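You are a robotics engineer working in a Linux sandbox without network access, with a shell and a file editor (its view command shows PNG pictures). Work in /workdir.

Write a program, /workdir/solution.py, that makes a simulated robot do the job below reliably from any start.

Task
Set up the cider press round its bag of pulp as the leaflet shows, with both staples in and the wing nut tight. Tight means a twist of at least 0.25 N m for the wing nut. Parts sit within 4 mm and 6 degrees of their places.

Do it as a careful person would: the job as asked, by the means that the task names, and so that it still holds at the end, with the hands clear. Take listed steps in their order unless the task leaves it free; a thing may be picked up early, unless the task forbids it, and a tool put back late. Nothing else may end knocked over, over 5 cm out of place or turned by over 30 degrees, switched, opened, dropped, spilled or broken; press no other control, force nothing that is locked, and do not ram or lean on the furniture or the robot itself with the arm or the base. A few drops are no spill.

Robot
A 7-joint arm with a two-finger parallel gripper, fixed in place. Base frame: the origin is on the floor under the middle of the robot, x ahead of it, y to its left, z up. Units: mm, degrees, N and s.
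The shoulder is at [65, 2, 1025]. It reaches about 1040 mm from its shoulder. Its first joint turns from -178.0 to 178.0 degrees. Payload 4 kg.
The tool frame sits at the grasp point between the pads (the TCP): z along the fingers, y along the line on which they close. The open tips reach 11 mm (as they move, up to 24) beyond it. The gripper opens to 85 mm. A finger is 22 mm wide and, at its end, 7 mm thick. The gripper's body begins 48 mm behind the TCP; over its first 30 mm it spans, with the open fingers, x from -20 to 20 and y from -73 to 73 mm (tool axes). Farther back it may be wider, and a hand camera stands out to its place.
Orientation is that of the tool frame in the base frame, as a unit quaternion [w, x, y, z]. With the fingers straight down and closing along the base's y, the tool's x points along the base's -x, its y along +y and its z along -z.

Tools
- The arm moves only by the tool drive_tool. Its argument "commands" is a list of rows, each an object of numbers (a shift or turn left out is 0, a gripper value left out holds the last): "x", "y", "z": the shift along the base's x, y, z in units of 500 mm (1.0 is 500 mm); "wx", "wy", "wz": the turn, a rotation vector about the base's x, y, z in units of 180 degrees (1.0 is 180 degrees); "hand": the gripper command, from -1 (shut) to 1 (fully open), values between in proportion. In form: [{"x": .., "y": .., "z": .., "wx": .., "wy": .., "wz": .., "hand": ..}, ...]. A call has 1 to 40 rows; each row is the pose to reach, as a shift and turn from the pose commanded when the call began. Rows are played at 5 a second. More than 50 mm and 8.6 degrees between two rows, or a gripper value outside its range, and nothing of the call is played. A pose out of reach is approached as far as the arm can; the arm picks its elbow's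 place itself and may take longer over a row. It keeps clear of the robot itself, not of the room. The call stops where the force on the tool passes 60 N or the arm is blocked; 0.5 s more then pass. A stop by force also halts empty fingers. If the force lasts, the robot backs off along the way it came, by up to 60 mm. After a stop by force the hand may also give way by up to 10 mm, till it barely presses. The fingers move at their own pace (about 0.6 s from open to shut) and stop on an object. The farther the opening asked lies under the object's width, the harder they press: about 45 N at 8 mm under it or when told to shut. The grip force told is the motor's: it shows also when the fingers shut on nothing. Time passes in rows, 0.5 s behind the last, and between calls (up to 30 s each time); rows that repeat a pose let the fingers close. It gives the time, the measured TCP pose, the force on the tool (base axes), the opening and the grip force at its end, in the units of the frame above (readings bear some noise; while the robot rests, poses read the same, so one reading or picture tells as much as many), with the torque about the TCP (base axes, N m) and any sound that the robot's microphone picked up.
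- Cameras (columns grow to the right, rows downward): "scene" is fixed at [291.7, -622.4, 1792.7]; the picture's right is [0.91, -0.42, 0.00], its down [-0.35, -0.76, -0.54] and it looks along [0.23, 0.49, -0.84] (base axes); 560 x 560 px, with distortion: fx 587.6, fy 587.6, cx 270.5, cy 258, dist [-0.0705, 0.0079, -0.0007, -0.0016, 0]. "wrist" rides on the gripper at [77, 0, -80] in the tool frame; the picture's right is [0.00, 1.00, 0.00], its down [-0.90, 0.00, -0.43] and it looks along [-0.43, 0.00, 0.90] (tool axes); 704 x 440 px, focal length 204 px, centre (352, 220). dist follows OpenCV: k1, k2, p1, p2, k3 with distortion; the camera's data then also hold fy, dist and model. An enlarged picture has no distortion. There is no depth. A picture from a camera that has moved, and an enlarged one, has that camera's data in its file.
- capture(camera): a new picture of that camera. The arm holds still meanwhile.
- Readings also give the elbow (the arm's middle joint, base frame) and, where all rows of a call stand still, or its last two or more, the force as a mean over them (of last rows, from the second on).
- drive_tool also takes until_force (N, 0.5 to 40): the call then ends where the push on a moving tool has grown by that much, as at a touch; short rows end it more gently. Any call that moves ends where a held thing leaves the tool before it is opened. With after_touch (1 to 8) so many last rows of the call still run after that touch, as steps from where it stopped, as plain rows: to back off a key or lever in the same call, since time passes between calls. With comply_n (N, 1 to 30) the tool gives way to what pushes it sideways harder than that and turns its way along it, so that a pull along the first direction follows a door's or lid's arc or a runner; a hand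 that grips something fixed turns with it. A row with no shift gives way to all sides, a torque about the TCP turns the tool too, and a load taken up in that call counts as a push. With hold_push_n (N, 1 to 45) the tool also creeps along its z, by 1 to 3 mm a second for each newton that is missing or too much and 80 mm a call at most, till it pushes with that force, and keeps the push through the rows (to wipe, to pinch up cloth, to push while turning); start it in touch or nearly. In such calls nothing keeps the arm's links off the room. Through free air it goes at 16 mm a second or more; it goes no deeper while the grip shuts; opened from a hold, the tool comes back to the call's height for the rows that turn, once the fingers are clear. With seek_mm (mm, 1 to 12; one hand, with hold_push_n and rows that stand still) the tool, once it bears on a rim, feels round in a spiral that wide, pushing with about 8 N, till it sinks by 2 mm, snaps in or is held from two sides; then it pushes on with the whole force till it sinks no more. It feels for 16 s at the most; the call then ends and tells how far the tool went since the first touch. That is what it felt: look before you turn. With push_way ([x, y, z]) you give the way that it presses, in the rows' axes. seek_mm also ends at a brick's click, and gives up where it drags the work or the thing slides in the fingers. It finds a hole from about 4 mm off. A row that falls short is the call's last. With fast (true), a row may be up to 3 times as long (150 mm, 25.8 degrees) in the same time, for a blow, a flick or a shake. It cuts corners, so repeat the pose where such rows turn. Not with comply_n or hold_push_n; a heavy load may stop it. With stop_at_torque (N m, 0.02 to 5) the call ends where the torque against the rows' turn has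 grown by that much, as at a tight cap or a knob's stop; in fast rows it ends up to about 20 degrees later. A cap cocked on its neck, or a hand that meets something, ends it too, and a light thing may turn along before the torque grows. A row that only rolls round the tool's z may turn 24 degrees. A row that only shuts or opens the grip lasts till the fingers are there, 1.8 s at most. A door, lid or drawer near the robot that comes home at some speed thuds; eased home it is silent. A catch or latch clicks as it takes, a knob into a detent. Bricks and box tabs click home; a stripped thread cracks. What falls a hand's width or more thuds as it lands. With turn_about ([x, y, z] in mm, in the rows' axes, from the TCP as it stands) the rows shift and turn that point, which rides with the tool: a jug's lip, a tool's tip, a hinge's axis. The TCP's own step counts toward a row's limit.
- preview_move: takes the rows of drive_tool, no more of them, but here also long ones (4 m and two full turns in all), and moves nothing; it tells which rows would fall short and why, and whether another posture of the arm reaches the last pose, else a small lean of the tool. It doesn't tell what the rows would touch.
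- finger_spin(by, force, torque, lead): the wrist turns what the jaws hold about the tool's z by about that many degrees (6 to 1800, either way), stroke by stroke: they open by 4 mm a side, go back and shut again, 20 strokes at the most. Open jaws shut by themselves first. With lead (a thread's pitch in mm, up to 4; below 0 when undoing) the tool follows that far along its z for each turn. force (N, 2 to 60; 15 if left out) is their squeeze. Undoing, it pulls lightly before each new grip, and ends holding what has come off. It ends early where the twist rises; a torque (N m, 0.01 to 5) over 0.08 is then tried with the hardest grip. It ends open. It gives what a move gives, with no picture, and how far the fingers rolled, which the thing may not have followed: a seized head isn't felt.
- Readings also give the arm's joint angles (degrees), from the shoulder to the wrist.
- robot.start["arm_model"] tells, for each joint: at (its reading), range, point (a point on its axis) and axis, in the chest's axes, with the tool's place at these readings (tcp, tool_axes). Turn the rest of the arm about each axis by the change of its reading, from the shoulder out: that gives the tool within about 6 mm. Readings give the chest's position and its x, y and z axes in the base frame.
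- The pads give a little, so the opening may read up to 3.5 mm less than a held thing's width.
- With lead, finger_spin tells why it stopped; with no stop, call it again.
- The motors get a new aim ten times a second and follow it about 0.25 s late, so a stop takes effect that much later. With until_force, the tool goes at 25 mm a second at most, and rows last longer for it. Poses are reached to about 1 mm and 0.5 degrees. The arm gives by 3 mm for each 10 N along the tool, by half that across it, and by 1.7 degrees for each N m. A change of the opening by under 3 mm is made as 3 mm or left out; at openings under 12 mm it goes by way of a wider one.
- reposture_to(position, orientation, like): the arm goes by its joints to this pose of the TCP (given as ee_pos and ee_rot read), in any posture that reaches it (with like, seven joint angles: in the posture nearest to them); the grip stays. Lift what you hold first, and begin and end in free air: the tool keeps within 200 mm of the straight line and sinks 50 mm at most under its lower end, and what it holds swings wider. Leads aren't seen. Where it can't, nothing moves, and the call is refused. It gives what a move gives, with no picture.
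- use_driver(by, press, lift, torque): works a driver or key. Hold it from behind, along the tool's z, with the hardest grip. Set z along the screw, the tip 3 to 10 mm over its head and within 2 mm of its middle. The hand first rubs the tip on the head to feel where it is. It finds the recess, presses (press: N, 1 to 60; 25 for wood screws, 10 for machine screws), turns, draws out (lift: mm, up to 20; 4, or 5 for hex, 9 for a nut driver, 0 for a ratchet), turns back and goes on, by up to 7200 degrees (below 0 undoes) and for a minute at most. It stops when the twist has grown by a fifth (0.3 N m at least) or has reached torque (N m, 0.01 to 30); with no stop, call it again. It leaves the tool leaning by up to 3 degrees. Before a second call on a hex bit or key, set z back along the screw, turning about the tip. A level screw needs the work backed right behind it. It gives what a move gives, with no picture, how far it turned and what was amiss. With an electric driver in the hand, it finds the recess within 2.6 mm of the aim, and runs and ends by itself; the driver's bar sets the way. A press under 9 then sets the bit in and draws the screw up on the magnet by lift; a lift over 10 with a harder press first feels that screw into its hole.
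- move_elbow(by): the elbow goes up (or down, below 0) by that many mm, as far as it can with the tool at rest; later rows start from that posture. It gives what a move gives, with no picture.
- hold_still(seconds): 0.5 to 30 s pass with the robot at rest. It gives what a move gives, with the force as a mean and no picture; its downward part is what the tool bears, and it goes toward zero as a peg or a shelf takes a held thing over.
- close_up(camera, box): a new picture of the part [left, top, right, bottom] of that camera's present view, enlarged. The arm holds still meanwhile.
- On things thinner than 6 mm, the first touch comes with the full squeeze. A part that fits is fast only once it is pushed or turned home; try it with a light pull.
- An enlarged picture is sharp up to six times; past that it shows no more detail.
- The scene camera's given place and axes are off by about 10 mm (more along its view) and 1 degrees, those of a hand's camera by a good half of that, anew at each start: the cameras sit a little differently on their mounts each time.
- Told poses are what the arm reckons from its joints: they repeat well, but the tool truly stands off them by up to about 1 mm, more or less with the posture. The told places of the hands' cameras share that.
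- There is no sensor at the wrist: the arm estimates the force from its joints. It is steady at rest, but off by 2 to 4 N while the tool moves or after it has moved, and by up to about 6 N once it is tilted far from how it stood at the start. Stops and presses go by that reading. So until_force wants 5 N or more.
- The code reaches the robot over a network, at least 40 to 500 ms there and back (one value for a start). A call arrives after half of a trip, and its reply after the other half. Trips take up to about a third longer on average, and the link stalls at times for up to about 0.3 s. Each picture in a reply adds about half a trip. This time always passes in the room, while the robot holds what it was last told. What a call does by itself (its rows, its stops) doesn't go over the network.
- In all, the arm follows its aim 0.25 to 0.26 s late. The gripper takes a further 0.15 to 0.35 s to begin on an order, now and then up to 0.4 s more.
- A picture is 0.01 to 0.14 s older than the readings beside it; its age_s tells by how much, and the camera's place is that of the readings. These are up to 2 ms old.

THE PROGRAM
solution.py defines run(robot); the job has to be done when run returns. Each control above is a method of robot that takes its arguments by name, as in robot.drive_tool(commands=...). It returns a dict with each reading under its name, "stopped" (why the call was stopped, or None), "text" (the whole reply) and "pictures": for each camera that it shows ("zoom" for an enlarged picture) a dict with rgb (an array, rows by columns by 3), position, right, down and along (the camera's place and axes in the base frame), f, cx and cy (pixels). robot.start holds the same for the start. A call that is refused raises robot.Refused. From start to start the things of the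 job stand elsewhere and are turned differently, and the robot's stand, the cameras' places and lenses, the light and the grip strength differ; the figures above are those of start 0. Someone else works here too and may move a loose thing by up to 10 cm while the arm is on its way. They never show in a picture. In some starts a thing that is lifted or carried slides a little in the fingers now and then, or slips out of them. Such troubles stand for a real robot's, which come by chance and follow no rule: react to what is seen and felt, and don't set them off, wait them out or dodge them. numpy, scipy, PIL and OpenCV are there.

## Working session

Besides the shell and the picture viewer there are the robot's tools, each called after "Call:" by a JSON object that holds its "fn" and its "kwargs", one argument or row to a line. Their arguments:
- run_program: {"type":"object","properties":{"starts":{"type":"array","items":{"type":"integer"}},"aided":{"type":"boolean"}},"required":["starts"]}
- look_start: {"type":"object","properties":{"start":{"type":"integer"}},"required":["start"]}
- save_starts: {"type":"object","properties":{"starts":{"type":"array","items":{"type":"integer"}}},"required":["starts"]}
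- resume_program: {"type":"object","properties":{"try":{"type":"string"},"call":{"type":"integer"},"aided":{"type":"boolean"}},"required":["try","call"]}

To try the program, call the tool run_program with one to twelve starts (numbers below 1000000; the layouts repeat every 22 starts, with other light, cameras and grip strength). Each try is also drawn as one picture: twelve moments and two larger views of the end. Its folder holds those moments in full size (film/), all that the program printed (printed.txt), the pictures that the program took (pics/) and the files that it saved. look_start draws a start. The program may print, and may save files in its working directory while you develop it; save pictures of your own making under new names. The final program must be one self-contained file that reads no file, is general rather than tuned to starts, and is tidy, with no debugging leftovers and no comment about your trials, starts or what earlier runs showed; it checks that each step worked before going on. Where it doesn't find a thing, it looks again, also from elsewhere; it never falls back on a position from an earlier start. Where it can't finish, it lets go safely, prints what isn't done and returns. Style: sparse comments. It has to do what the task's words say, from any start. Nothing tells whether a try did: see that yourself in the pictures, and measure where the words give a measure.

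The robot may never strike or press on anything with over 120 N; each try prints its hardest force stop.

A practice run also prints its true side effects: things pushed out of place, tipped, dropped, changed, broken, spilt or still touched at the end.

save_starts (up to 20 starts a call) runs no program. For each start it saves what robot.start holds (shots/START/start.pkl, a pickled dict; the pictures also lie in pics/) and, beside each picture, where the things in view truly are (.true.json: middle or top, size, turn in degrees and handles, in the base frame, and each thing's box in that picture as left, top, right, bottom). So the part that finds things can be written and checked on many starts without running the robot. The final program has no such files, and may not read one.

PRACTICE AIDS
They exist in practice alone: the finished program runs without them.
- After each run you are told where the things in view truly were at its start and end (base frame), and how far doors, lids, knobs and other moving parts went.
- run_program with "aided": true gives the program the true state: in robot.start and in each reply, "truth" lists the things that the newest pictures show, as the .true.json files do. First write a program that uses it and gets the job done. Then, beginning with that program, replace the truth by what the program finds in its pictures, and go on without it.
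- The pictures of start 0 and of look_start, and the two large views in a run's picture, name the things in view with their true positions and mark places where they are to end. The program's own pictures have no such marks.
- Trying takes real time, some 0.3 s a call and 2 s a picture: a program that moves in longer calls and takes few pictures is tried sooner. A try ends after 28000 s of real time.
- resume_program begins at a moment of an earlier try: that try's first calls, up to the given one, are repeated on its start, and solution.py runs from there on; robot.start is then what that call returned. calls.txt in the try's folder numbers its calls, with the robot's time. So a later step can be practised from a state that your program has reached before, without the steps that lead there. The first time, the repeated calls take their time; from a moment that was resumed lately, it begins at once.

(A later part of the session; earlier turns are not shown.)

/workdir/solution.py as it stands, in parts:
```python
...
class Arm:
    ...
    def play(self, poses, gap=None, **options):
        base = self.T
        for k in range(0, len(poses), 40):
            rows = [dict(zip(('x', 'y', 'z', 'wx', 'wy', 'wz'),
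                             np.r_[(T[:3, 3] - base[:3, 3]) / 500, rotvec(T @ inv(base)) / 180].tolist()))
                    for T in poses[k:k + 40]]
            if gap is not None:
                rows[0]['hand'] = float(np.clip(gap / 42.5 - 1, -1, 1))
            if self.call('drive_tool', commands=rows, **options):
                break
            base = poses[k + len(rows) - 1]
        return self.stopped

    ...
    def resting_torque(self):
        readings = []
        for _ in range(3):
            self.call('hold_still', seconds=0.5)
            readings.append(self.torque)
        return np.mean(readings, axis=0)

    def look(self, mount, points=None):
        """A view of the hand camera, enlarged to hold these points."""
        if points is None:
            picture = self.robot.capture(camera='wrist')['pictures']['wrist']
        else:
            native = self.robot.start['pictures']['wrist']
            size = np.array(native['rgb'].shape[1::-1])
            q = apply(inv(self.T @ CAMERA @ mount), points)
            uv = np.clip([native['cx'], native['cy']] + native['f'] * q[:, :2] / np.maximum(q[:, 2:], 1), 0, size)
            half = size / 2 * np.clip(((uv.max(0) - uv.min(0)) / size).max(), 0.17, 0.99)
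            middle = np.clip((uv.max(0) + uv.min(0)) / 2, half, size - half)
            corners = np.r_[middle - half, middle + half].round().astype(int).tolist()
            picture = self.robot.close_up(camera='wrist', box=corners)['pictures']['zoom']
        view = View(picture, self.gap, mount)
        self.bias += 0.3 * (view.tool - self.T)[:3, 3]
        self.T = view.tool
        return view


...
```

Call:
{"fn": "run_program", "kwargs": {
  "starts": [110,111,112,113,114,115,116,117,118,119,120]
}}

```text
start 110: the program ran to its end; ended at 844 s after 313 calls; force stops 0; side effects: none; picture: runs/027_start110/film.png
truly, at the start (base frame, mm): basket half middle [477.0, -69.0, 791.0], turned 176.0 degrees; locking staple middle [497.0, -230.0, 772.0], turned -90.0 degrees; half lid middle [776.0, -171.0, 757.0], turned -104.0 degrees; notched block middle [454.0, 106.0, 753.0], turned -87.0 degrees; plain block middle [598.0, 228.0, 752.0], turned 70.0 degrees; basket half middle [650.0, 106.0, 791.0], turned -87.0 degrees; locking staple middle [497.0, 130.0, 772.0], turned -90.0 degrees; half lid middle [609.0, -274.0, 757.0], turned -130.0 degrees; notched block middle [507.0, 309.0, 753.0], turned -128.0 degrees; plain block middle [684.0, 322.0, 752.0], turned -1.0 degrees; pressure plate middle [729.0, -516.0, 751.0], turned 108.0 degrees; wing nut middle [712.0, -407.0, 758.0], turned -22.0 degrees
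truly, at the end (base frame, mm): basket half middle [616.0, -90.0, 823.0], turned -90.0 degrees; locking staple middle [706.0, -50.0, 870.0], turned -89.0 degrees; half lid middle [615.0, -11.0, 879.0], turned 90.0 degrees; notched block middle [644.0, -51.0, 891.0], turned -90.0 degrees; plain block middle [617.0, -27.0, 910.0], turned 0.0 degrees; basket half middle [615.0, -9.0, 823.0], turned 90.0 degrees; locking staple middle [525.0, -49.0, 870.0], turned 91.0 degrees; half lid middle [616.0, -89.0, 879.0], turned -90.0 degrees; notched block middle [587.0, -51.0, 891.0], turned 90.0 degrees; plain block middle [615.0, -74.0, 910.0], turned -1.0 degrees; pressure plate middle [615.0, -51.0, 933.0], turned 173.0 degrees; wing nut middle [615.0, -50.0, 962.0], turned -46.0 degrees; leaflet middle [926.0, 156.0, 873.0], turned -77.0 degrees

start 111: the program ran to its end; ended at 920 s after 367 calls; force stops 0; side effects: none; picture: runs/027_start111/film.png
truly, at the start (base frame, mm): basket half middle [627.0, -72.0, 791.0], turned 83.0 degrees; locking staple middle [397.0, -130.0, 772.0], turned -90.0 degrees; half lid middle [412.0, -253.0, 757.0], turned 170.0 degrees; notched block middle [528.0, 492.0, 753.0], turned -14.0 degrees; plain block middle [628.0, 320.0, 752.0], turned 155.0 degrees; basket half middle [582.0, 192.0, 791.0], turned 66.0 degrees; locking staple middle [397.0, 230.0, 772.0], turned -90.0 degrees; half lid middle [671.0, -411.0, 757.0], turned 0.0 degrees; notched block middle [343.0, 170.0, 753.0], turned 92.0 degrees; plain block middle [581.0, 410.0, 752.0], turned -158.0 degrees; pressure plate middle [728.0, -226.0, 751.0], turned 143.0 degrees; wing nut middle [465.0, -429.0, 758.0], turned -163.0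 degrees
truly, at the end (base frame, mm): basket half middle [516.0, 9.0, 823.0], turned -90.0 degrees; locking staple middle [605.0, 50.0, 870.0], turned -89.0 degrees; half lid middle [515.0, 10.0, 879.0], turned -90.0 degrees; notched block middle [543.0, 49.0, 891.0], turned 90.0 degrees; plain block middle [515.0, 26.0, 910.0], turned 180.0 degrees; basket half middle [516.0, 91.0, 823.0], turned 90.0 degrees; locking staple middle [426.0, 50.0, 870.0], turned -89.0 degrees; half lid middle [516.0, 90.0, 879.0], turned 89.0 degrees; notched block middle [488.0, 49.0, 891.0], turned 90.0 degrees; plain block middle [515.0, 73.0, 910.0], turned 180.0 degrees; pressure plate middle [515.0, 50.0, 933.0], turned 35.0 degrees; wing nut middle [515.0, 50.0, 962.0], turned -45.0 degrees

start 112: the program ran to its end; ended at 845 s after 321 calls; force stops 0; side effects: none; picture: runs/027_start112/film.png
truly, at the start (base frame, mm): basket half middle [712.0, -161.0, 791.0], turned 60.0 degrees; locking staple middle [497.0, -180.0, 772.0], turned -90.0 degrees; half lid middle [525.0, -517.0, 757.0], turned -69.0 degrees; notched block middle [551.0, 330.0, 753.0], turned -81.0 degrees; plain block middle [753.0, 413.0, 752.0], turned -90.0 degrees; basket half middle [757.0, 139.0, 791.0], turned 150.0 degrees; locking staple middle [497.0, 180.0, 772.0], turned -90.0 degrees; half lid middle [474.0, -317.0, 757.0], turned -168.0 degrees; notched block middle [584.0, 201.0, 753.0], turned -179.0 degrees; plain block middle [661.0, 351.0, 752.0], turned -98.0 degrees; pressure plate middle [574.0, -304.0, 751.0], turned -80.0 degrees; wing nut middle [901.0, -274.0, 758.0], turned -157.0 degrees
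truly, at the end (base frame, mm): basket half middle [615.0, -41.0, 823.0], turned -90.0 degrees; locking staple middle [526.0, 0.0, 870.0], turned -91.0 degrees; half lid middle [615.0, 39.0, 879.0], turned 90.0 degrees; notched block middle [644.0, 0.0, 891.0], turned 90.0 degrees; plain block middle [615.0, -24.0, 910.0], turned 180.0 degrees; basket half middle [616.0, 40.0, 823.0], turned 90.0 degrees; locking staple middle [705.0, -1.0, 870.0], turned 90.0 degrees; half lid middle [616.0, -39.0, 879.0], turned -90.0 degrees; notched block middle [588.0, 0.0, 891.0], turned 90.0 degrees; plain block middle [617.0, 24.0, 910.0], turned 180.0 degrees; pressure plate middle [615.0, 0.0, 933.0], turned -166.0 degrees; wing nut middle [615.0, 0.0, 962.0], turned -38.0 degrees

start 113: the program ran to its end; ended at 764 s after 311 calls; force stops 0; side effects: none; picture: runs/027_start113/film.png
truly, at the start (base frame, mm): basket half middle [685.0, -183.0, 791.0], turned 91.0 degrees; locking staple middle [447.0, -180.0, 772.0], turned -90.0 degrees; half lid middle [513.0, -320.0, 757.0], turned -163.0 degrees; notched block middle [497.0, 336.0, 753.0], turned 99.0 degrees; plain block middle [438.0, 309.0, 752.0], turned -85.0 degrees; basket half middle [697.0, 208.0, 791.0], turned 9.0 degrees; locking staple middle [447.0, 180.0, 772.0], turned -90.0 degrees; half lid middle [670.0, -492.0, 757.0], turned -86.0 degrees; notched block middle [595.0, 196.0, 753.0], turned -106.0 degrees; plain block middle [646.0, 424.0, 752.0], turned -71.0 degrees; pressure plate middle [855.0, -204.0, 751.0], turned -68.0 degrees; wing nut middle [702.0, -300.0, 758.0], turned -32.0 degrees
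truly, at the end (base frame, mm): basket half middle [565.0, 41.0, 823.0], turned 90.0 degrees; locking staple middle [654.0, 0.0, 870.0], turned -90.0 degrees; half lid middle [565.0, -39.0, 879.0], turned -90.0 degrees; notched block middle [537.0, 0.0, 891.0], turned 90.0 degrees; plain block middle [565.0, 24.0, 910.0], turned -180.0 degrees; basket half middle [565.0, -41.0, 823.0], turned -90.0 degrees; locking staple middle [475.0, 0.0, 870.0], turned 91.0 degrees; half lid middle [565.0, 39.0, 879.0], turned 90.0 degrees; notched block middle [593.0, 0.0, 891.0], turned -90.0 degrees; plain block middle [565.0, -23.0, 910.0], turned 180.0 degrees; pressure plate middle [565.0, 0.0, 933.0], turned 172.0 degrees; wing nut middle [565.0, 0.0, 962.0], turned -36.0 degrees; leaflet middle [891.0, 177.0, 873.0], turned -93.0 degrees

start 114: the program ran to its end; ended at 1155 s after 414 calls; force stops 0; side effects: none; picture: runs/027_start114/film.png
truly, at the start (base frame, mm): basket half middle [542.0, -236.0, 791.0], turned 88.0 degrees; locking staple middle [397.0, -230.0, 772.0], turned -90.0 degrees; half lid middle [549.0, -347.0, 757.0], turned -104.0 degrees; notched block middle [463.0, 338.0, 753.0], turned -85.0 degrees; plain block middle [385.0, 275.0, 752.0], turned -104.0 degrees; basket half middle [564.0, 162.0, 791.0], turned 99.0 degrees; locking staple middle [397.0, 130.0, 772.0], turned -90.0 degrees; half lid middle [453.0, -513.0, 757.0], turned 82.0 degrees; notched block middle [653.0, 345.0, 753.0], turned -176.0 degrees; plain block middle [359.0, -19.0, 752.0], turned -84.0 degrees; pressure plate middle [699.0, -324.0, 751.0], turned -105.0 degrees; wing nut middle [598.0, -490.0, 758.0], turned 45.0 degrees
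truly, at the end (base frame, mm): basket half middle [515.0, -91.0, 823.0], turned -90.0 degrees; locking staple middle [425.0, -51.0, 870.0], turned -91.0 degrees; half lid middle [516.0, -90.0, 879.0], turned -90.0 degrees; notched block middle [487.0, -50.0, 891.0], turned -91.0 degrees; plain block middle [517.0, -27.0, 910.0], turned 180.0 degrees; basket half middle [515.0, -10.0, 823.0], turned 90.0 degrees; locking staple middle [605.0, -51.0, 870.0], turned -91.0 degrees; half lid middle [515.0, -11.0, 879.0], turned 90.0 degrees; notched block middle [543.0, -51.0, 891.0], turned 90.0 degrees; plain block middle [515.0, -74.0, 910.0], turned 179.0 degrees; pressure plate middle [515.0, -50.0, 933.0], turned 171.0 degrees; wing nut middle [515.0, -50.0, 962.0], turned 134.0 degrees

start 115: the program ran to its end; ended at 1030 s after 418 calls; force stops 0; side effects: none; picture: runs/027_start115/film.png
truly, at the start (base frame, mm): basket half middle [582.0, -248.0, 791.0], turned 92.0 degrees; locking staple middle [447.0, -280.0, 772.0], turned -90.0 degrees; half lid middle [558.0, -353.0, 757.0], turned -82.0 degrees; notched block middle [401.0, 81.0, 753.0], turned 76.0 degrees; plain block middle [542.0, 237.0, 752.0], turned -98.0 degrees; basket half middle [614.0, 50.0, 791.0], turned 73.0 degrees; locking staple middle [447.0, 80.0, 772.0], turned -90.0 degrees; half lid middle [514.0, -540.0, 757.0], turned 31.0 degrees; notched block middle [449.0, 301.0, 753.0], turned 86.0 degrees; plain block middle [633.0, 321.0, 752.0], turned 23.0 degrees; pressure plate middle [641.0, -467.0, 751.0], turned 56.0 degrees; wing nut middle [695.0, -604.0, 758.0], turned 42.0 degrees
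truly, at the end (base frame, mm): basket half middle [566.0, -141.0, 823.0], turned -90.0 degrees; locking staple middle [475.0, -100.0, 870.0], turned -90.0 degrees; half lid middle [565.0, -139.0, 879.0], turned -90.0 degrees; notched block middle [594.0, -100.0, 891.0], turned -90.0 degrees; plain block middle [566.0, -124.0, 910.0], turned 180.0 degrees; basket half middle [565.0, -59.0, 823.0], turned 90.0 degrees; locking staple middle [655.0, -100.0, 870.0], turned 91.0 degrees; half lid middle [565.0, -61.0, 879.0], turned 90.0 degrees; notched block middle [536.0, -100.0, 891.0], turned -90.0 degrees; plain block middle [566.0, -77.0, 910.0], turned 0.0 degrees; pressure plate middle [566.0, -101.0, 933.0], turned -53.0 degrees; wing nut middle [565.0, -100.0, 962.0], turned -44.0 degrees; leaflet middle [890.0, 34.0, 873.0], turned -98.0 degrees

start 116: the program ran to its end; ended at 812 s after 308 calls; force stops 0; side effects: none; picture: runs/027_start116/film.png
truly, at the start (base frame, mm): basket half middle [590.0, -290.0, 791.0], turned -90.0 degrees; locking staple middle [447.0, -280.0, 772.0], turned -90.0 degrees; half lid middle [604.0, -406.0, 757.0], turned -87.0 degrees; notched block middle [495.0, 239.0, 753.0], turned 84.0 degrees; plain block middle [553.0, 233.0, 752.0], turned -98.0 degrees; basket half middle [725.0, -118.0, 791.0], turned -1.0 degrees; locking staple middle [447.0, 80.0, 772.0], turned -90.0 degrees; half lid middle [629.0, -509.0, 757.0], turned -111.0 degrees; notched block middle [636.0, 70.0, 753.0], turned -133.0 degrees; plain block middle [654.0, 253.0, 752.0], turned -102.0 degrees; pressure plate middle [746.0, -379.0, 751.0], turned -169.0 degrees; wing nut middle [482.0, -526.0, 758.0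], turned -48.0 degrees
truly, at the end (base frame, mm): basket half middle [566.0, -141.0, 823.0], turned -90.0 degrees; locking staple middle [476.0, -101.0, 870.0], turned -90.0 degrees; half lid middle [565.0, -139.0, 879.0], turned -90.0 degrees; notched block middle [537.0, -101.0, 891.0], turned -90.0 degrees; plain block middle [565.0, -124.0, 910.0], turned 180.0 degrees; basket half middle [565.0, -60.0, 823.0], turned 90.0 degrees; locking staple middle [655.0, -100.0, 870.0], turned 91.0 degrees; half lid middle [565.0, -61.0, 879.0], turned 91.0 degrees; notched block middle [594.0, -101.0, 891.0], turned 90.0 degrees; plain block middle [565.0, -76.0, 910.0], turned -180.0 degrees; pressure plate middle [566.0, -100.0, 933.0], turned 81.0 degrees; wing nut middle [565.0, -100.0, 962.0], turned -35.0 degrees

start 117: the program ran to its end; ended at 991 s after 353 calls; force stops 0; side effects: none; picture: runs/027_start117/film.png
truly, at the start (base frame, mm): basket half middle [719.0, -127.0, 791.0], turned 55.0 degrees; locking staple middle [397.0, -180.0, 772.0], turned -90.0 degrees; half lid middle [517.0, -232.0, 757.0], turned 77.0 degrees; notched block middle [401.0, 330.0, 753.0], turned -78.0 degrees; plain block middle [593.0, 305.0, 752.0], turned 179.0 degrees; basket half middle [585.0, 214.0, 791.0], turned 82.0 degrees; locking staple middle [397.0, 180.0, 772.0], turned -90.0 degrees; half lid middle [408.0, -385.0, 757.0], turned 112.0 degrees; notched block middle [453.0, 320.0, 753.0], turned -90.0 degrees; plain block middle [648.0, 414.0, 752.0], turned 51.0 degrees; pressure plate middle [550.0, -466.0, 751.0], turned 164.0 degrees; wing nut middle [630.0, -347.0, 758.0], turned 58.0 degrees
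truly, at the end (base frame, mm): basket half middle [516.0, -41.0, 823.0], turned -90.0 degrees; locking staple middle [425.0, 0.0, 870.0], turned -90.0 degrees; half lid middle [515.0, 39.0, 879.0], turned 90.0 degrees; notched block middle [488.0, 1.0, 891.0], turned 90.0 degrees; plain block middle [517.0, 24.0, 910.0], turned 180.0 degrees; basket half middle [516.0, 40.0, 823.0], turned 90.0 degrees; locking staple middle [606.0, 0.0, 870.0], turned -90.0 degrees; half lid middle [516.0, -38.0, 879.0], turned -90.0 degrees; notched block middle [543.0, 1.0, 891.0], turned 90.0 degrees; plain block middle [515.0, -24.0, 910.0], turned 0.0 degrees; pressure plate middle [515.0, 0.0, 933.0], turned 66.0 degrees; wing nut middle [515.0, 0.0, 962.0], turned 127.0 degrees

start 118: the program ran to its end; ended at 847 s after 304 calls; force stops 0; side effects: none; picture: runs/027_start118/film.png
truly, at the start (base frame, mm): basket half middle [639.0, -114.0, 791.0], turned -91.0 degrees; locking staple middle [447.0, -130.0, 772.0], turned -90.0 degrees; half lid middle [740.0, 98.0, 757.0], turned 60.0 degrees; notched block middle [464.0, 353.0, 753.0], turned -85.0 degrees; plain block middle [638.0, 420.0, 752.0], turned 147.0 degrees; basket half middle [416.0, 71.0, 791.0], turned 160.0 degrees; locking staple middle [447.0, 230.0, 772.0], turned -90.0 degrees; half lid middle [464.0, -367.0, 757.0], turned -99.0 degrees; notched block middle [569.0, 282.0, 753.0], turned -109.0 degrees; plain block middle [682.0, 234.0, 752.0], turned 170.0 degrees; pressure plate middle [509.0, -241.0, 751.0], turned 165.0 degrees; wing nut middle [744.0, -224.0, 758.0], turned -149.0 degrees
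truly, at the end (base frame, mm): basket half middle [566.0, 9.0, 823.0], turned -90.0 degrees; locking staple middle [655.0, 49.0, 870.0], turned 90.0 degrees; half lid middle [566.0, 89.0, 879.0], turned 89.0 degrees; notched block middle [537.0, 49.0, 891.0], turned -90.0 degrees; plain block middle [566.0, 26.0, 910.0], turned -180.0 degrees; basket half middle [566.0, 90.0, 823.0], turned 90.0 degrees; locking staple middle [476.0, 50.0, 870.0], turned -90.0 degrees; half lid middle [565.0, 11.0, 879.0], turned -90.0 degrees; notched block middle [594.0, 49.0, 891.0], turned -90.0 degrees; plain block middle [565.0, 72.0, 910.0], turned -180.0 degrees; pressure plate middle [565.0, 50.0, 933.0], turned 67.0 degrees; wing nut middle [565.0, 50.0, 962.0], turned -35.0 degrees

start 119: the program ran to its end; ended at 1167 s after 446 calls; force stops 0; side effects: none; picture: runs/027_start119/film.png
truly, at the start (base frame, mm): basket half middle [730.0, -129.0, 791.0], turned 57.0 degrees; locking staple middle [497.0, -180.0, 772.0], turned -90.0 degrees; half lid middle [599.0, -295.0, 757.0], turned -82.0 degrees; notched block middle [533.0, 389.0, 753.0], turned -148.0 degrees; plain block middle [751.0, 358.0, 752.0], turned -61.0 degrees; basket half middle [662.0, 164.0, 791.0], turned 83.0 degrees; locking staple middle [497.0, 180.0, 772.0], turned -90.0 degrees; half lid middle [522.0, -420.0, 757.0], turned -78.0 degrees; notched block middle [570.0, 286.0, 753.0], turned -156.0 degrees; plain block middle [678.0, 330.0, 752.0], turned -92.0 degrees; pressure plate middle [562.0, -517.0, 751.0], turned -83.0 degrees; wing nut middle [829.0, -276.0, 758.0], turned -134.0 degrees
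truly, at the end (base frame, mm): basket half middle [615.0, -40.0, 823.0], turned -90.0 degrees; locking staple middle [705.0, 0.0, 870.0], turned 89.0 degrees; half lid middle [615.0, -39.0, 879.0], turned -90.0 degrees; notched block middle [643.0, -2.0, 891.0], turned -91.0 degrees; plain block middle [614.0, -24.0, 910.0], turned -1.0 degrees; basket half middle [615.0, 40.0, 823.0], turned 90.0 degrees; locking staple middle [526.0, 1.0, 870.0], turned -90.0 degrees; half lid middle [616.0, 39.0, 879.0], turned 90.0 degrees; notched block middle [587.0, -1.0, 891.0], turned -91.0 degrees; plain block middle [616.0, 23.0, 910.0], turned 179.0 degrees; pressure plate middle [614.0, 0.0, 933.0], turned -174.0 degrees; wing nut middle [615.0, 0.0, 962.0], turned -41.0 degrees

start 120: the program ran to its end; ended at 922 s after 346 calls; force stops 0; side effects: none; picture: runs/027_start120/film.png
truly, at the start (base frame, mm): basket half middle [741.0, -390.0, 791.0], turned -30.0 degrees; locking staple middle [397.0, -180.0, 772.0], turned -90.0 degrees; half lid middle [656.0, -173.0, 757.0], turned -131.0 degrees; notched block middle [402.0, 295.0, 753.0], turned -96.0 degrees; plain block middle [488.0, 239.0, 752.0], turned -1.0 degrees; basket half middle [528.0, 146.0, 791.0], turned -105.0 degrees; locking staple middle [397.0, 180.0, 772.0], turned -90.0 degrees; half lid middle [448.0, -459.0, 757.0], turned 114.0 degrees; notched block middle [484.0, 370.0, 753.0], turned -79.0 degrees; plain block middle [737.0, 318.0, 752.0], turned -145.0 degrees; pressure plate middle [713.0, -8.0, 751.0], turned -112.0 degrees; wing nut middle [564.0, -389.0, 758.0], turned 85.0 degrees
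truly, at the end (base frame, mm): basket half middle [514.0, -40.0, 823.0], turned -90.0 degrees; locking staple middle [425.0, 0.0, 870.0], turned -92.0 degrees; half lid middle [515.0, -39.0, 879.0], turned -90.0 degrees; notched block middle [488.0, 0.0, 891.0], turned -90.0 degrees; plain block middle [515.0, -24.0, 910.0], turned 0.0 degrees; basket half middle [516.0, 41.0, 823.0], turned 90.0 degrees; locking staple middle [605.0, 1.0, 870.0], turned 88.0 degrees; half lid middle [515.0, 39.0, 879.0], turned 90.0 degrees; notched block middle [543.0, 0.0, 891.0], turned -90.0 degrees; plain block middle [515.0, 23.0, 910.0], turned -180.0 degrees; pressure plate middle [515.0, 0.0, 933.0], turned 156.0 degrees; wing nut middle [515.0, 0.0, 962.0], turned 145.0 degrees
```

View /workdir/runs/027_start119/film.png

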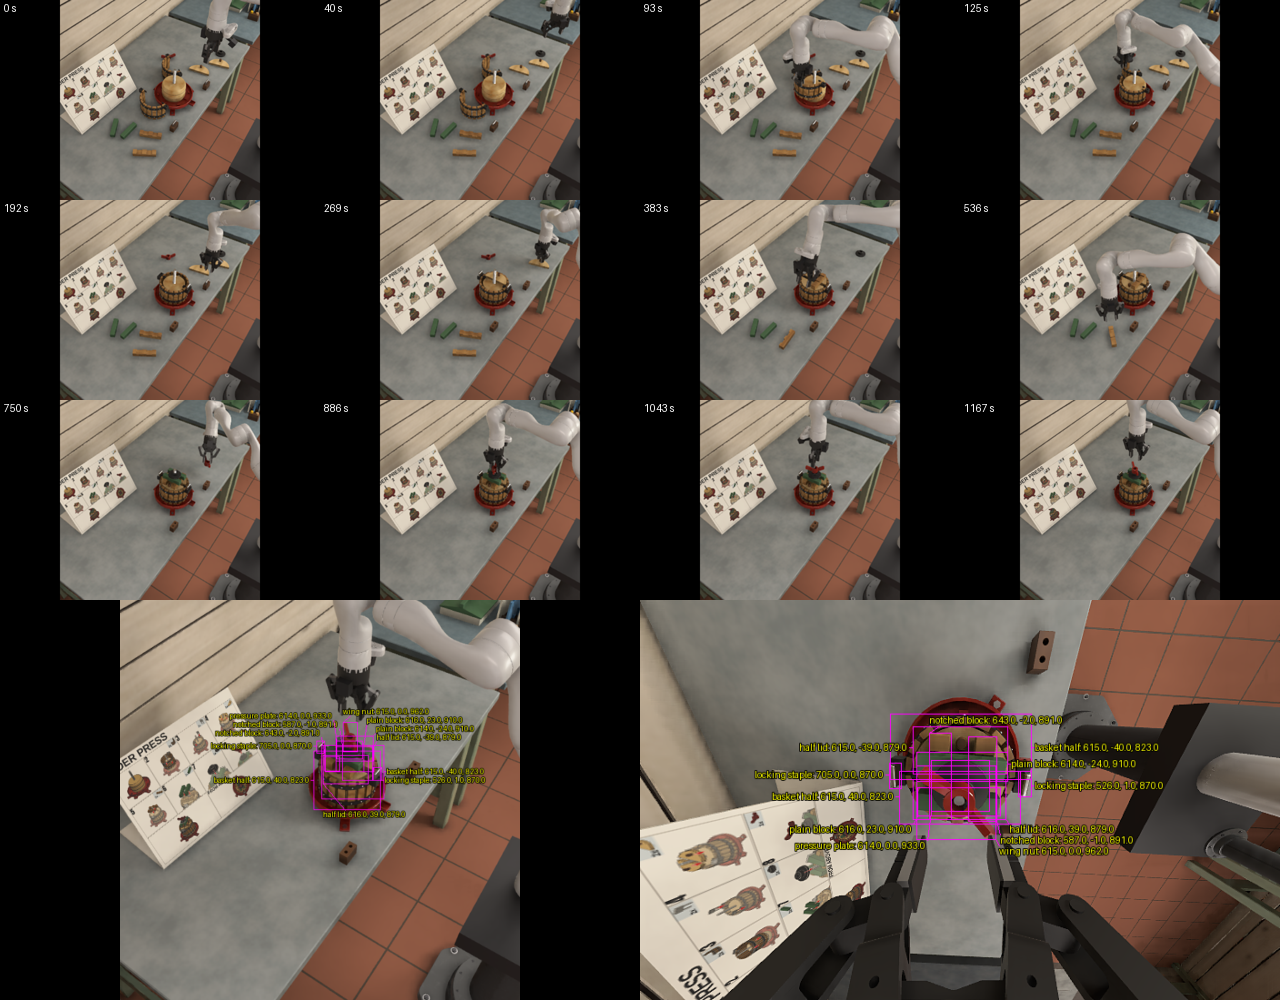

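Call:
{"fn": "run_program", "kwargs": {
  "starts": [121,122,123,124,125,126,127,128,129,130,131]
}}

```text
start 121: the program ran to its end; ended at 809 s after 311 calls; force stops 0; side effects: none; picture: runs/028_start121/film.png
truly, at the start (base frame, mm): basket half middle [696.0, -223.0, 791.0], turned 168.0 degrees; locking staple middle [447.0, -130.0, 772.0], turned -90.0 degrees; half lid middle [715.0, -15.0, 757.0], turned 51.0 degrees; notched block middle [485.0, 270.0, 753.0], turned 87.0 degrees; plain block middle [704.0, 371.0, 752.0], turned -91.0 degrees; basket half middle [668.0, 220.0, 791.0], turned -118.0 degrees; locking staple middle [447.0, 230.0, 772.0], turned -90.0 degrees; half lid middle [517.0, -429.0, 757.0], turned 1.0 degrees; notched block middle [533.0, 492.0, 753.0], turned -105.0 degrees; plain block middle [637.0, 399.0, 752.0], turned -98.0 degrees; pressure plate middle [419.0, -247.0, 751.0], turned -95.0 degrees; wing nut middle [595.0, -442.0, 758.0], turned -85.0 degrees
truly, at the end (base frame, mm): basket half middle [566.0, 9.0, 823.0], turned -90.0 degrees; locking staple middle [655.0, 50.0, 870.0], turned 89.0 degrees; half lid middle [565.0, 11.0, 879.0], turned -90.0 degrees; notched block middle [537.0, 51.0, 891.0], turned 90.0 degrees; plain block middle [565.0, 26.0, 910.0], turned 180.0 degrees; basket half middle [565.0, 90.0, 823.0], turned 90.0 degrees; locking staple middle [476.0, 49.0, 870.0], turned -89.0 degrees; half lid middle [566.0, 89.0, 879.0], turned 90.0 degrees; notched block middle [593.0, 51.0, 891.0], turned -90.0 degrees; plain block middle [565.0, 74.0, 910.0], turned 180.0 degrees; pressure plate middle [566.0, 50.0, 933.0], turned 169.0 degrees; wing nut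 middle [565.0, 50.0, 962.0], turned -36.0 degrees

start 122: the program ran to its end; ended at 1388 s after 468 calls; force stops 0; side effects: none; picture: runs/028_start122/film.png
truly, at the start (base frame, mm): basket half middle [717.0, -268.0, 791.0], turned -108.0 degrees; locking staple middle [497.0, -230.0, 772.0], turned -90.0 degrees; half lid middle [759.0, -138.0, 757.0], turned 106.0 degrees; notched block middle [523.0, 241.0, 753.0], turned -94.0 degrees; plain block middle [612.0, 178.0, 752.0], turned 63.0 degrees; basket half middle [801.0, 118.0, 791.0], turned 12.0 degrees; locking staple middle [497.0, 130.0, 772.0], turned -90.0 degrees; half lid middle [504.0, -385.0, 757.0], turned 89.0 degrees; notched block middle [522.0, 392.0, 753.0], turned 178.0 degrees; plain block middle [634.0, 94.0, 752.0], turned 3.0 degrees; pressure plate middle [640.0, -418.0, 751.0], turned -58.0 degrees; wing nut middle [537.0, -575.0, 758.0], turned 131.0 degrees
truly, at the end (base frame, mm): basket half middle [615.0, -90.0, 823.0], turned -90.0 degrees; locking staple middle [525.0, -51.0, 870.0], turned -90.0 degrees; half lid middle [616.0, -11.0, 879.0], turned 90.0 degrees; notched block middle [643.0, -50.0, 891.0], turned 90.0 degrees; plain block middle [616.0, -26.0, 910.0], turned 0.0 degrees; basket half middle [615.0, -10.0, 823.0], turned 90.0 degrees; locking staple middle [705.0, -50.0, 870.0], turned 91.0 degrees; half lid middle [615.0, -89.0, 879.0], turned -90.0 degrees; notched block middle [587.0, -50.0, 891.0], turned -90.0 degrees; plain block middle [617.0, -74.0, 910.0], turned 0.0 degrees; pressure plate middle [615.0, -50.0, 933.0], turned -159.0 degrees; wing nut middle [615.0, -50.0, 964.0], turned -127.0 degrees
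Stopped: the wing nut is out of reach. Not fitted: wing nut

start 123: the program ran to its end; ended at 996 s after 403 calls; force stops 0; side effects: none; picture: runs/028_start123/film.png
truly, at the start (base frame, mm): basket half middle [707.0, -194.0, 791.0], turned -72.0 degrees; locking staple middle [497.0, -230.0, 772.0], turned -90.0 degrees; half lid middle [546.0, -342.0, 757.0], turned -77.0 degrees; notched block middle [532.0, 245.0, 753.0], turned 129.0 degrees; plain block middle [642.0, 279.0, 752.0], turned -95.0 degrees; basket half middle [705.0, 62.0, 791.0], turned 59.0 degrees; locking staple middle [497.0, 130.0, 772.0], turned -90.0 degrees; half lid middle [566.0, -499.0, 757.0], turned 167.0 degrees; notched block middle [538.0, 374.0, 753.0], turned -7.0 degrees; plain block middle [719.0, 213.0, 752.0], turned -46.0 degrees; pressure plate middle [743.0, -337.0, 751.0], turned -121.0 degrees; wing nut middle [798.0, -519.0, 758.0], turned 146.0 degrees
truly, at the end (base frame, mm): basket half middle [616.0, -91.0, 823.0], turned -90.0 degrees; locking staple middle [526.0, -50.0, 870.0], turned -90.0 degrees; half lid middle [615.0, -12.0, 879.0], turned 90.0 degrees; notched block middle [644.0, -50.0, 891.0], turned 90.0 degrees; plain block middle [617.0, -26.0, 910.0], turned -180.0 degrees; basket half middle [616.0, -10.0, 823.0], turned 90.0 degrees; locking staple middle [706.0, -50.0, 870.0], turned 91.0 degrees; half lid middle [614.0, -90.0, 879.0], turned -90.0 degrees; notched block middle [588.0, -50.0, 891.0], turned -90.0 degrees; plain block middle [615.0, -74.0, 910.0], turned 0.0 degrees; pressure plate middle [614.0, -51.0, 933.0], turned -80.0 degrees; wing nut middle [615.0, -50.0, 962.0], turned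 141.0 degrees; leaflet middle [931.0, 146.0, 873.0], turned -92.0 degrees

start 124: the program ran to its end; ended at 844 s after 332 calls; force stops 0; side effects: none; picture: runs/028_start124/film.png
truly, at the start (base frame, mm): basket half middle [632.0, 485.0, 791.0], turned 26.0 degrees; locking staple middle [408.0, 224.0, 772.0], turned -45.0 degrees; half lid middle [542.0, 224.0, 757.0], turned -75.0 degrees; notched block middle [373.0, 597.0, 753.0], turned -115.0 degrees; plain block middle [90.0, 479.0, 752.0], turned 134.0 degrees; basket half middle [59.0, 698.0, 791.0], turned -152.0 degrees; locking staple middle [153.0, 479.0, 772.0], turned -45.0 degrees; half lid middle [590.0, 50.0, 757.0], turned -86.0 degrees; notched block middle [202.0, 808.0, 753.0], turned 156.0 degrees; plain block middle [214.0, 554.0, 752.0], turned -64.0 degrees; pressure plate middle [653.0, 290.0, 751.0], turned 136.0 degrees; wing nut middle [694.0, 148.0, 758.0], turned -15.0 degrees
truly, at the end (base frame, mm): basket half middle [393.0, 406.0, 823.0], turned -45.0 degrees; locking staple middle [427.0, 498.0, 870.0], turned 133.0 degrees; half lid middle [391.0, 406.0, 879.0], turned -46.0 degrees; notched block middle [384.0, 455.0, 891.0], turned 135.0 degrees; plain block middle [381.0, 418.0, 910.0], turned -135.0 degrees; basket half middle [336.0, 464.0, 823.0], turned 135.0 degrees; locking staple middle [301.0, 371.0, 870.0], turned -46.0 degrees; half lid middle [337.0, 462.0, 879.0], turned 135.0 degrees; notched block middle [344.0, 416.0, 891.0], turned -45.0 degrees; plain block middle [348.0, 452.0, 910.0], turned -135.0 degrees; pressure plate middle [365.0, 435.0, 933.0], turned 35.0 degrees; wing nut middle [364.0, 435.0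, 962.0], turned -1.0 degrees

start 125: the program ran to its end; ended at 790 s after 311 calls; force stops 0; side effects: none; picture: runs/028_start125/film.png
truly, at the start (base frame, mm): basket half middle [701.0, -177.0, 791.0], turned -12.0 degrees; locking staple middle [497.0, -130.0, 772.0], turned -90.0 degrees; half lid middle [457.0, 28.0, 757.0], turned 147.0 degrees; notched block middle [474.0, 386.0, 753.0], turned 126.0 degrees; plain block middle [698.0, 388.0, 752.0], turned -108.0 degrees; basket half middle [694.0, 207.0, 791.0], turned -59.0 degrees; locking staple middle [497.0, 230.0, 772.0], turned -90.0 degrees; half lid middle [538.0, -469.0, 757.0], turned -36.0 degrees; notched block middle [569.0, 428.0, 753.0], turned -67.0 degrees; plain block middle [503.0, 281.0, 752.0], turned 2.0 degrees; pressure plate middle [509.0, -253.0, 751.0], turned 180.0 degrees; wing nut middle [679.0, -427.0, 758.0], turned -28.0 degrees
truly, at the end (base frame, mm): basket half middle [615.0, 10.0, 823.0], turned -90.0 degrees; locking staple middle [705.0, 50.0, 870.0], turned 90.0 degrees; half lid middle [616.0, 89.0, 879.0], turned 90.0 degrees; notched block middle [643.0, 51.0, 891.0], turned 90.0 degrees; plain block middle [615.0, 26.0, 910.0], turned 180.0 degrees; basket half middle [615.0, 91.0, 823.0], turned 90.0 degrees; locking staple middle [525.0, 51.0, 870.0], turned -89.0 degrees; half lid middle [615.0, 11.0, 879.0], turned -90.0 degrees; notched block middle [587.0, 51.0, 891.0], turned -90.0 degrees; plain block middle [616.0, 75.0, 910.0], turned 0.0 degrees; pressure plate middle [615.0, 50.0, 933.0], turned 85.0 degrees; wing nut middle [615.0, 50.0, 962.0], turned -42.0 degrees

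start 126: the program ran to its end; ended at 755 s after 300 calls; force stops 0; side effects: none; picture: runs/028_start126/film.png
truly, at the start (base frame, mm): basket half middle [772.0, -137.0, 791.0], turned -67.0 degrees; locking staple middle [447.0, -130.0, 772.0], turned -90.0 degrees; half lid middle [513.0, -229.0, 757.0], turned -90.0 degrees; notched block middle [440.0, 360.0, 753.0], turned -97.0 degrees; plain block middle [702.0, 439.0, 752.0], turned -24.0 degrees; basket half middle [669.0, 173.0, 791.0], turned 50.0 degrees; locking staple middle [447.0, 230.0, 772.0], turned -90.0 degrees; half lid middle [461.0, -438.0, 757.0], turned 10.0 degrees; notched block middle [550.0, 396.0, 753.0], turned 150.0 degrees; plain block middle [600.0, 296.0, 752.0], turned 177.0 degrees; pressure plate middle [662.0, -405.0, 751.0], turned 55.0 degrees; wing nut middle [594.0, -109.0, 758.0], turned -93.0 degrees
truly, at the end (base frame, mm): basket half middle [565.0, 9.0, 823.0], turned -90.0 degrees; locking staple middle [655.0, 50.0, 870.0], turned 89.0 degrees; half lid middle [565.0, 11.0, 879.0], turned -90.0 degrees; notched block middle [538.0, 49.0, 891.0], turned -91.0 degrees; plain block middle [565.0, 26.0, 910.0], turned 0.0 degrees; basket half middle [565.0, 90.0, 823.0], turned 90.0 degrees; locking staple middle [475.0, 49.0, 870.0], turned -90.0 degrees; half lid middle [565.0, 89.0, 879.0], turned 90.0 degrees; notched block middle [594.0, 49.0, 891.0], turned -90.0 degrees; plain block middle [566.0, 74.0, 910.0], turned 179.0 degrees; pressure plate middle [565.0, 50.0, 933.0], turned -39.0 degrees; wing nut middle [565.0, 50.0, 962.0], turned -41.0 degrees

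start 127: the program ran to its end; ended at 813 s after 325 calls; force stops 0; side effects: none; picture: runs/028_start127/film.png
truly, at the start (base frame, mm): basket half middle [528.0, -181.0, 791.0], turned -87.0 degrees; locking staple middle [397.0, -180.0, 772.0], turned -90.0 degrees; half lid middle [561.0, -299.0, 757.0], turned -101.0 degrees; notched block middle [615.0, 266.0, 753.0], turned -17.0 degrees; plain block middle [382.0, 321.0, 752.0], turned 117.0 degrees; basket half middle [605.0, 129.0, 791.0], turned -114.0 degrees; locking staple middle [397.0, 180.0, 772.0], turned -90.0 degrees; half lid middle [465.0, -449.0, 757.0], turned -85.0 degrees; notched block middle [484.0, 357.0, 753.0], turned -69.0 degrees; plain block middle [637.0, 390.0, 752.0], turned -58.0 degrees; pressure plate middle [712.0, -459.0, 751.0], turned -149.0 degrees; wing nut middle [712.0, -98.0, 758.0], turned 59.0 degrees
truly, at the end (base frame, mm): basket half middle [515.0, -41.0, 823.0], turned -90.0 degrees; locking staple middle [426.0, 0.0, 870.0], turned 90.0 degrees; half lid middle [516.0, -39.0, 879.0], turned -90.0 degrees; notched block middle [544.0, 0.0, 891.0], turned 90.0 degrees; plain block middle [515.0, -24.0, 910.0], turned -179.0 degrees; basket half middle [516.0, 41.0, 823.0], turned 90.0 degrees; locking staple middle [606.0, 0.0, 870.0], turned -90.0 degrees; half lid middle [515.0, 39.0, 879.0], turned 90.0 degrees; notched block middle [487.0, -1.0, 891.0], turned 90.0 degrees; plain block middle [515.0, 23.0, 910.0], turned -179.0 degrees; pressure plate middle [514.0, 0.0, 933.0], turned -91.0 degrees; wing nut middle [515.0, 0.0, 962.0], turned 141.0 degrees; leaflet middle [853.0, 191.0, 873.0], turned -87.0 degrees

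start 128: the program ran to its end; ended at 771 s after 304 calls; force stops 0; side effects: none; picture: runs/028_start128/film.png
truly, at the start (base frame, mm): basket half middle [715.0, -150.0, 791.0], turned 90.0 degrees; locking staple middle [447.0, -180.0, 772.0], turned -90.0 degrees; half lid middle [481.0, -264.0, 757.0], turned -72.0 degrees; notched block middle [449.0, 444.0, 753.0], turned 177.0 degrees; plain block middle [625.0, 408.0, 752.0], turned 160.0 degrees; basket half middle [650.0, 156.0, 791.0], turned 75.0 degrees; locking staple middle [447.0, 180.0, 772.0], turned -90.0 degrees; half lid middle [657.0, -444.0, 757.0], turned -98.0 degrees; notched block middle [501.0, 243.0, 753.0], turned -87.0 degrees; plain block middle [742.0, 276.0, 752.0], turned 170.0 degrees; pressure plate middle [527.0, -397.0, 751.0], turned -157.0 degrees; wing nut middle [727.0, 60.0, 758.0], turned -177.0 degrees
truly, at the end (base frame, mm): basket half middle [565.0, -41.0, 823.0], turned -90.0 degrees; locking staple middle [475.0, -1.0, 870.0], turned -92.0 degrees; half lid middle [565.0, -40.0, 879.0], turned -90.0 degrees; notched block middle [539.0, -1.0, 891.0], turned 90.0 degrees; plain block middle [567.0, 22.0, 910.0], turned 180.0 degrees; basket half middle [566.0, 40.0, 823.0], turned 90.0 degrees; locking staple middle [655.0, -1.0, 870.0], turned 89.0 degrees; half lid middle [566.0, 39.0, 879.0], turned 90.0 degrees; notched block middle [594.0, -1.0, 891.0], turned 90.0 degrees; plain block middle [565.0, -24.0, 910.0], turned 180.0 degrees; pressure plate middle [565.0, 0.0, 933.0], turned 112.0 degrees; wing nut middle [565.0, 0.0, 962.0], turned 139.0 degrees

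start 129: the program ran to its end; ended at 772 s after 301 calls; force stops 0; side effects: none; picture: runs/028_start129/film.png
truly, at the start (base frame, mm): basket half middle [665.0, -217.0, 791.0], turned -21.0 degrees; locking staple middle [397.0, -230.0, 772.0], turned -90.0 degrees; half lid middle [510.0, -249.0, 757.0], turned 6.0 degrees; notched block middle [353.0, 224.0, 753.0], turned -101.0 degrees; plain block middle [382.0, 56.0, 752.0], turned 43.0 degrees; basket half middle [543.0, 115.0, 791.0], turned 86.0 degrees; locking staple middle [397.0, 130.0, 772.0], turned -90.0 degrees; half lid middle [448.0, -459.0, 757.0], turned 115.0 degrees; notched block middle [432.0, 289.0, 753.0], turned 57.0 degrees; plain block middle [544.0, 289.0, 752.0], turned 141.0 degrees; pressure plate middle [604.0, -431.0, 751.0], turned 112.0 degrees; wing nut middle [387.0, -327.0, 758.0], turned -72.0 degrees
truly, at the end (base frame, mm): basket half middle [516.0, -91.0, 823.0], turned -90.0 degrees; locking staple middle [426.0, -51.0, 870.0], turned -89.0 degrees; half lid middle [515.0, -11.0, 879.0], turned 90.0 degrees; notched block middle [544.0, -51.0, 891.0], turned 90.0 degrees; plain block middle [515.0, -74.0, 910.0], turned 180.0 degrees; basket half middle [516.0, -10.0, 823.0], turned 90.0 degrees; locking staple middle [606.0, -51.0, 870.0], turned -90.0 degrees; half lid middle [515.0, -89.0, 879.0], turned -90.0 degrees; notched block middle [487.0, -50.0, 891.0], turned -90.0 degrees; plain block middle [515.0, -27.0, 910.0], turned 180.0 degrees; pressure plate middle [515.0, -50.0, 933.0], turned 21.0 degrees; wing nut middle [515.0, -50.0, 962.0], turned -46.0 degrees

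start 130: the program ran to its end; ended at 1093 s after 444 calls; force stops 0; side effects: none; picture: runs/028_start130/film.png
truly, at the start (base frame, mm): basket half middle [633.0, -164.0, 791.0], turned -49.0 degrees; locking staple middle [447.0, -180.0, 772.0], turned -90.0 degrees; half lid middle [446.0, -258.0, 757.0], turned -94.0 degrees; notched block middle [443.0, 339.0, 753.0], turned 80.0 degrees; plain block middle [420.0, 50.0, 752.0], turned 85.0 degrees; basket half middle [657.0, 172.0, 791.0], turned 90.0 degrees; locking staple middle [447.0, 180.0, 772.0], turned -90.0 degrees; half lid middle [508.0, -402.0, 757.0], turned 0.0 degrees; notched block middle [525.0, 282.0, 753.0], turned -54.0 degrees; plain block middle [634.0, 451.0, 752.0], turned -95.0 degrees; pressure plate middle [623.0, -441.0, 751.0], turned -19.0 degrees; wing nut middle [802.0, -330.0, 758.0], turned -121.0 degrees
truly, at the end (base frame, mm): basket half middle [566.0, -41.0, 823.0], turned -90.0 degrees; locking staple middle [655.0, 0.0, 870.0], turned -88.0 degrees; half lid middle [565.0, -39.0, 879.0], turned -90.0 degrees; notched block middle [538.0, -1.0, 891.0], turned 90.0 degrees; plain block middle [565.0, -24.0, 910.0], turned -180.0 degrees; basket half middle [565.0, 41.0, 823.0], turned 90.0 degrees; locking staple middle [475.0, 1.0, 870.0], turned -88.0 degrees; half lid middle [565.0, 39.0, 879.0], turned 90.0 degrees; notched block middle [594.0, -1.0, 891.0], turned 90.0 degrees; plain block middle [565.0, 23.0, 910.0], turned -180.0 degrees; pressure plate middle [566.0, 0.0, 933.0], turned -113.0 degrees; wing nut middle [565.0, 0.0, 962.0], turned -38.0 degrees

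start 131: the program ran to its end; ended at 900 s after 333 calls; force stops 0; side effects: none; picture: runs/028_start131/film.png
truly, at the start (base frame, mm): basket half middle [715.0, -41.0, 791.0], turned -118.0 degrees; locking staple middle [447.0, -80.0, 772.0], turned -90.0 degrees; half lid middle [405.0, 114.0, 757.0], turned -159.0 degrees; notched block middle [416.0, 500.0, 753.0], turned 100.0 degrees; plain block middle [508.0, 450.0, 752.0], turned -82.0 degrees; basket half middle [641.0, 260.0, 791.0], turned -100.0 degrees; locking staple middle [447.0, 280.0, 772.0], turned -90.0 degrees; half lid middle [491.0, -281.0, 757.0], turned 19.0 degrees; notched block middle [490.0, 325.0, 753.0], turned -85.0 degrees; plain block middle [581.0, 462.0, 752.0], turned 82.0 degrees; pressure plate middle [675.0, -217.0, 751.0], turned 149.0 degrees; wing nut middle [665.0, -338.0, 758.0], turned -144.0 degrees
truly, at the end (base frame, mm): basket half middle [566.0, 59.0, 823.0], turned -90.0 degrees; locking staple middle [655.0, 100.0, 870.0], turned 91.0 degrees; half lid middle [564.0, 139.0, 879.0], turned 90.0 degrees; notched block middle [537.0, 100.0, 891.0], turned 90.0 degrees; plain block middle [565.0, 76.0, 910.0], turned 180.0 degrees; basket half middle [565.0, 140.0, 823.0], turned 90.0 degrees; locking staple middle [476.0, 101.0, 870.0], turned -89.0 degrees; half lid middle [564.0, 61.0, 879.0], turned -90.0 degrees; notched block middle [594.0, 99.0, 891.0], turned -90.0 degrees; plain block middle [565.0, 124.0, 910.0], turned 0.0 degrees; pressure plate middle [565.0, 99.0, 933.0], turned 48.0 degrees; wing nut middle [565.0, 100.0, 962.0], turned -46.0 degrees
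```

```bash
cd /workdir; md5sum solution.py final_v1.py; cat runs/028_start122/printed.txt; awk '{print $1,$2,$4}' runs/028_start122/calls.txt | sed -n '255,470p' | tr '\n' ';' | sed 's/drive_tool/d/g; s/close_up/PIC/g; s/hold_still/h/g'; ls runs/028_start122/pics | tail -30 | tr '\n' ' '
```

```text
8c1e18099650efbbf274846ee313e1d9  solution.py
8c1e18099650efbbf274846ee313e1d9  final_v1.py
Stopped: the wing nut is out of reach. Not fitted: wing nut
255 738.9 PIC;256 743.4 d;257 743.5 PIC;258 744.6 d;259 748.6 d;260 748.7 PIC;261 750.8 d;262 752.8 d;263 756.6 d;264 756.7 PIC;265 761.5 d;266 761.6 PIC;267 770.4 d;268 772.0 d;269 773.8 d;270 775.8 d;271 777.4 d;272 777.5 PIC;273 783.2 d;274 783.3 PIC;275 784.4 d;276 788.3 d;277 788.4 PIC;278 791.0 d;279 793.8 d;280 798.7 d;281 798.8 PIC;282 800.9 d;283 801.0 PIC;284 807.0 d;285 808.8 d;286 810.8 d;287 812.4 d;288 812.5 PIC;289 819.3 d;290 819.4 PIC;291 820.5 d;292 824.4 d;293 824.5 PIC;294 826.6 d;295 828.6 d;296 831.9 d;297 832.0 PIC;298 837.4 d;299 839.2 d;300 841.2 d;301 842.8 d;302 846.9 d;303 847.0 PIC;304 848.1 d;305 852.1 d;306 852.2 PIC;307 853.4 d;308 855.4 d;309 857.4 d;310 861.6 d;311 861.7 PIC;312 863.8 d;313 863.9 PIC;314 867.5 d;315 873.2 d;316 875.2 d;317 882.4 d;318 885.3 d;319 887.3 d;320 894.5 d;321 896.9 d;322 904.1 d;323 906.8 d;324 908.8 d;325 915.2 d;326 917.5 d;327 924.9 d;328 927.6 d;329 929.4 d;330 935.8 d;331 938.3 d;332 945.5 d;333 948.2 d;334 950.0 d;335 956.4 d;336 958.8 d;337 966.0 d;338 968.8 d;339 970.6 d;340 978.1 d;341 979.9 d;342 987.1 d;343 990.0 d;344 991.8 d;345 1003.0 d;346 1005.2 d;347 1012.4 d;348 1015.1 d;349 1016.9 d;350 1027.4 d;351 1029.2 d;352 1036.4 d;353 1039.2 d;354 1041.2 d;355 1046.2 d;356 1050.6 d;357 1052.9 d;358 1060.1 d;359 1062.8 d;360 1064.8 d;361 1071.2 d;362 1073.4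 d;363 1080.6 d;364 1083.3 d;365 1085.2 d;366 1087.5 d;367 1089.0 d;368 1090.5 d;369 1092.5 d;370 1095.5 d;371 1095.7 PIC;372 1099.1 d;373 1099.2 PIC;374 1104.3 d;375 1104.4 PIC;376 1128.2 d;377 1128.2 PIC;378 1131.7 d;379 1131.8 PIC;380 1133.6 d;381 1137.8 reposture_to;382 1140.8 d;383 1140.9 PIC;384 1142.8 d;385 1147.0 reposture_to;386 1149.0 d;387 1149.1 PIC;388 1152.5 d;389 1152.6 PIC;390 1157.7 d;391 1157.8 PIC;392 1161.7 d;393 1161.8 PIC;394 1165.0 d;395 1165.2 PIC;396 1170.2 d;397 1170.3 PIC;398 1191.9 d;399 1192.0 PIC;400 1195.3 d;401 1195.4 PIC;402 1200.4 d;403 1200.5 PIC;404 1204.0 d;405 1204.1 PIC;406 1207.4 d;407 1207.5 PIC;408 1212.3 d;409 1212.5 PIC;410 1237.0 d;411 1237.1 PIC;412 1240.4 d;413 1240.5 PIC;414 1245.6 d;415 1245.7 PIC;416 1249.1 d;417 1249.2 PIC;418 1252.5 d;419 1252.6 PIC;420 1257.7 d;421 1257.8 PIC;422 1259.3 move_elbow;423 1262.7 d;424 1262.8 PIC;425 1266.1 d;426 1266.2 PIC;427 1271.3 d;428 1271.4 PIC;429 1275.0 d;430 1275.1 PIC;431 1278.4 d;432 1278.5 PIC;433 1283.5 d;434 1283.7 PIC;435 1287.2 d;436 1287.2 PIC;437 1290.5 d;438 1290.6 PIC;439 1295.7 d;440 1295.8 PIC;441 1315.5 move_elbow;442 1318.9 d;443 1319.0 PIC;444 1322.5 d;445 1322.6 PIC;446 1327.6 d;447 1327.7 PIC;448 1331.4 d;449 1331.5 PIC;450 1334.9 d;451 1335.0 PIC;452 1340.1 d;453 1340.2 PIC;454 1343.9 d;455 1344.0 PIC;456 1347.4 d;457 1347.5 PIC;458 1352.6 d;459 1352.7 PIC;460 1356.3 d;461 1356.5 PIC;462 1359.7 d;463 1359.8 PIC;464 1364.9 d;465 1365.0 PIC;466 1386.5 d;467 1387.5 d;480_zoom.json 480_zoom.png 482_zoom.json 482_zoom.png 484_zoom.json 484_zoom.png 487_zoom.json 487_zoom.png 489_zoom.json 489_zoom.png 492_zoom.json 492_zoom.png 494_zoom.json 494_zoom.png 496_zoom.json 496_zoom.png 498_zoom.json 498_zoom.png 500_zoom.json 500_zoom.png 502_zoom.json 502_zoom.png 504_zoom.json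 504_zoom.png 506_zoom.json 506_zoom.png 508_zoom.json 508_zoom.png 510_zoom.json 510_zoom.png 
```

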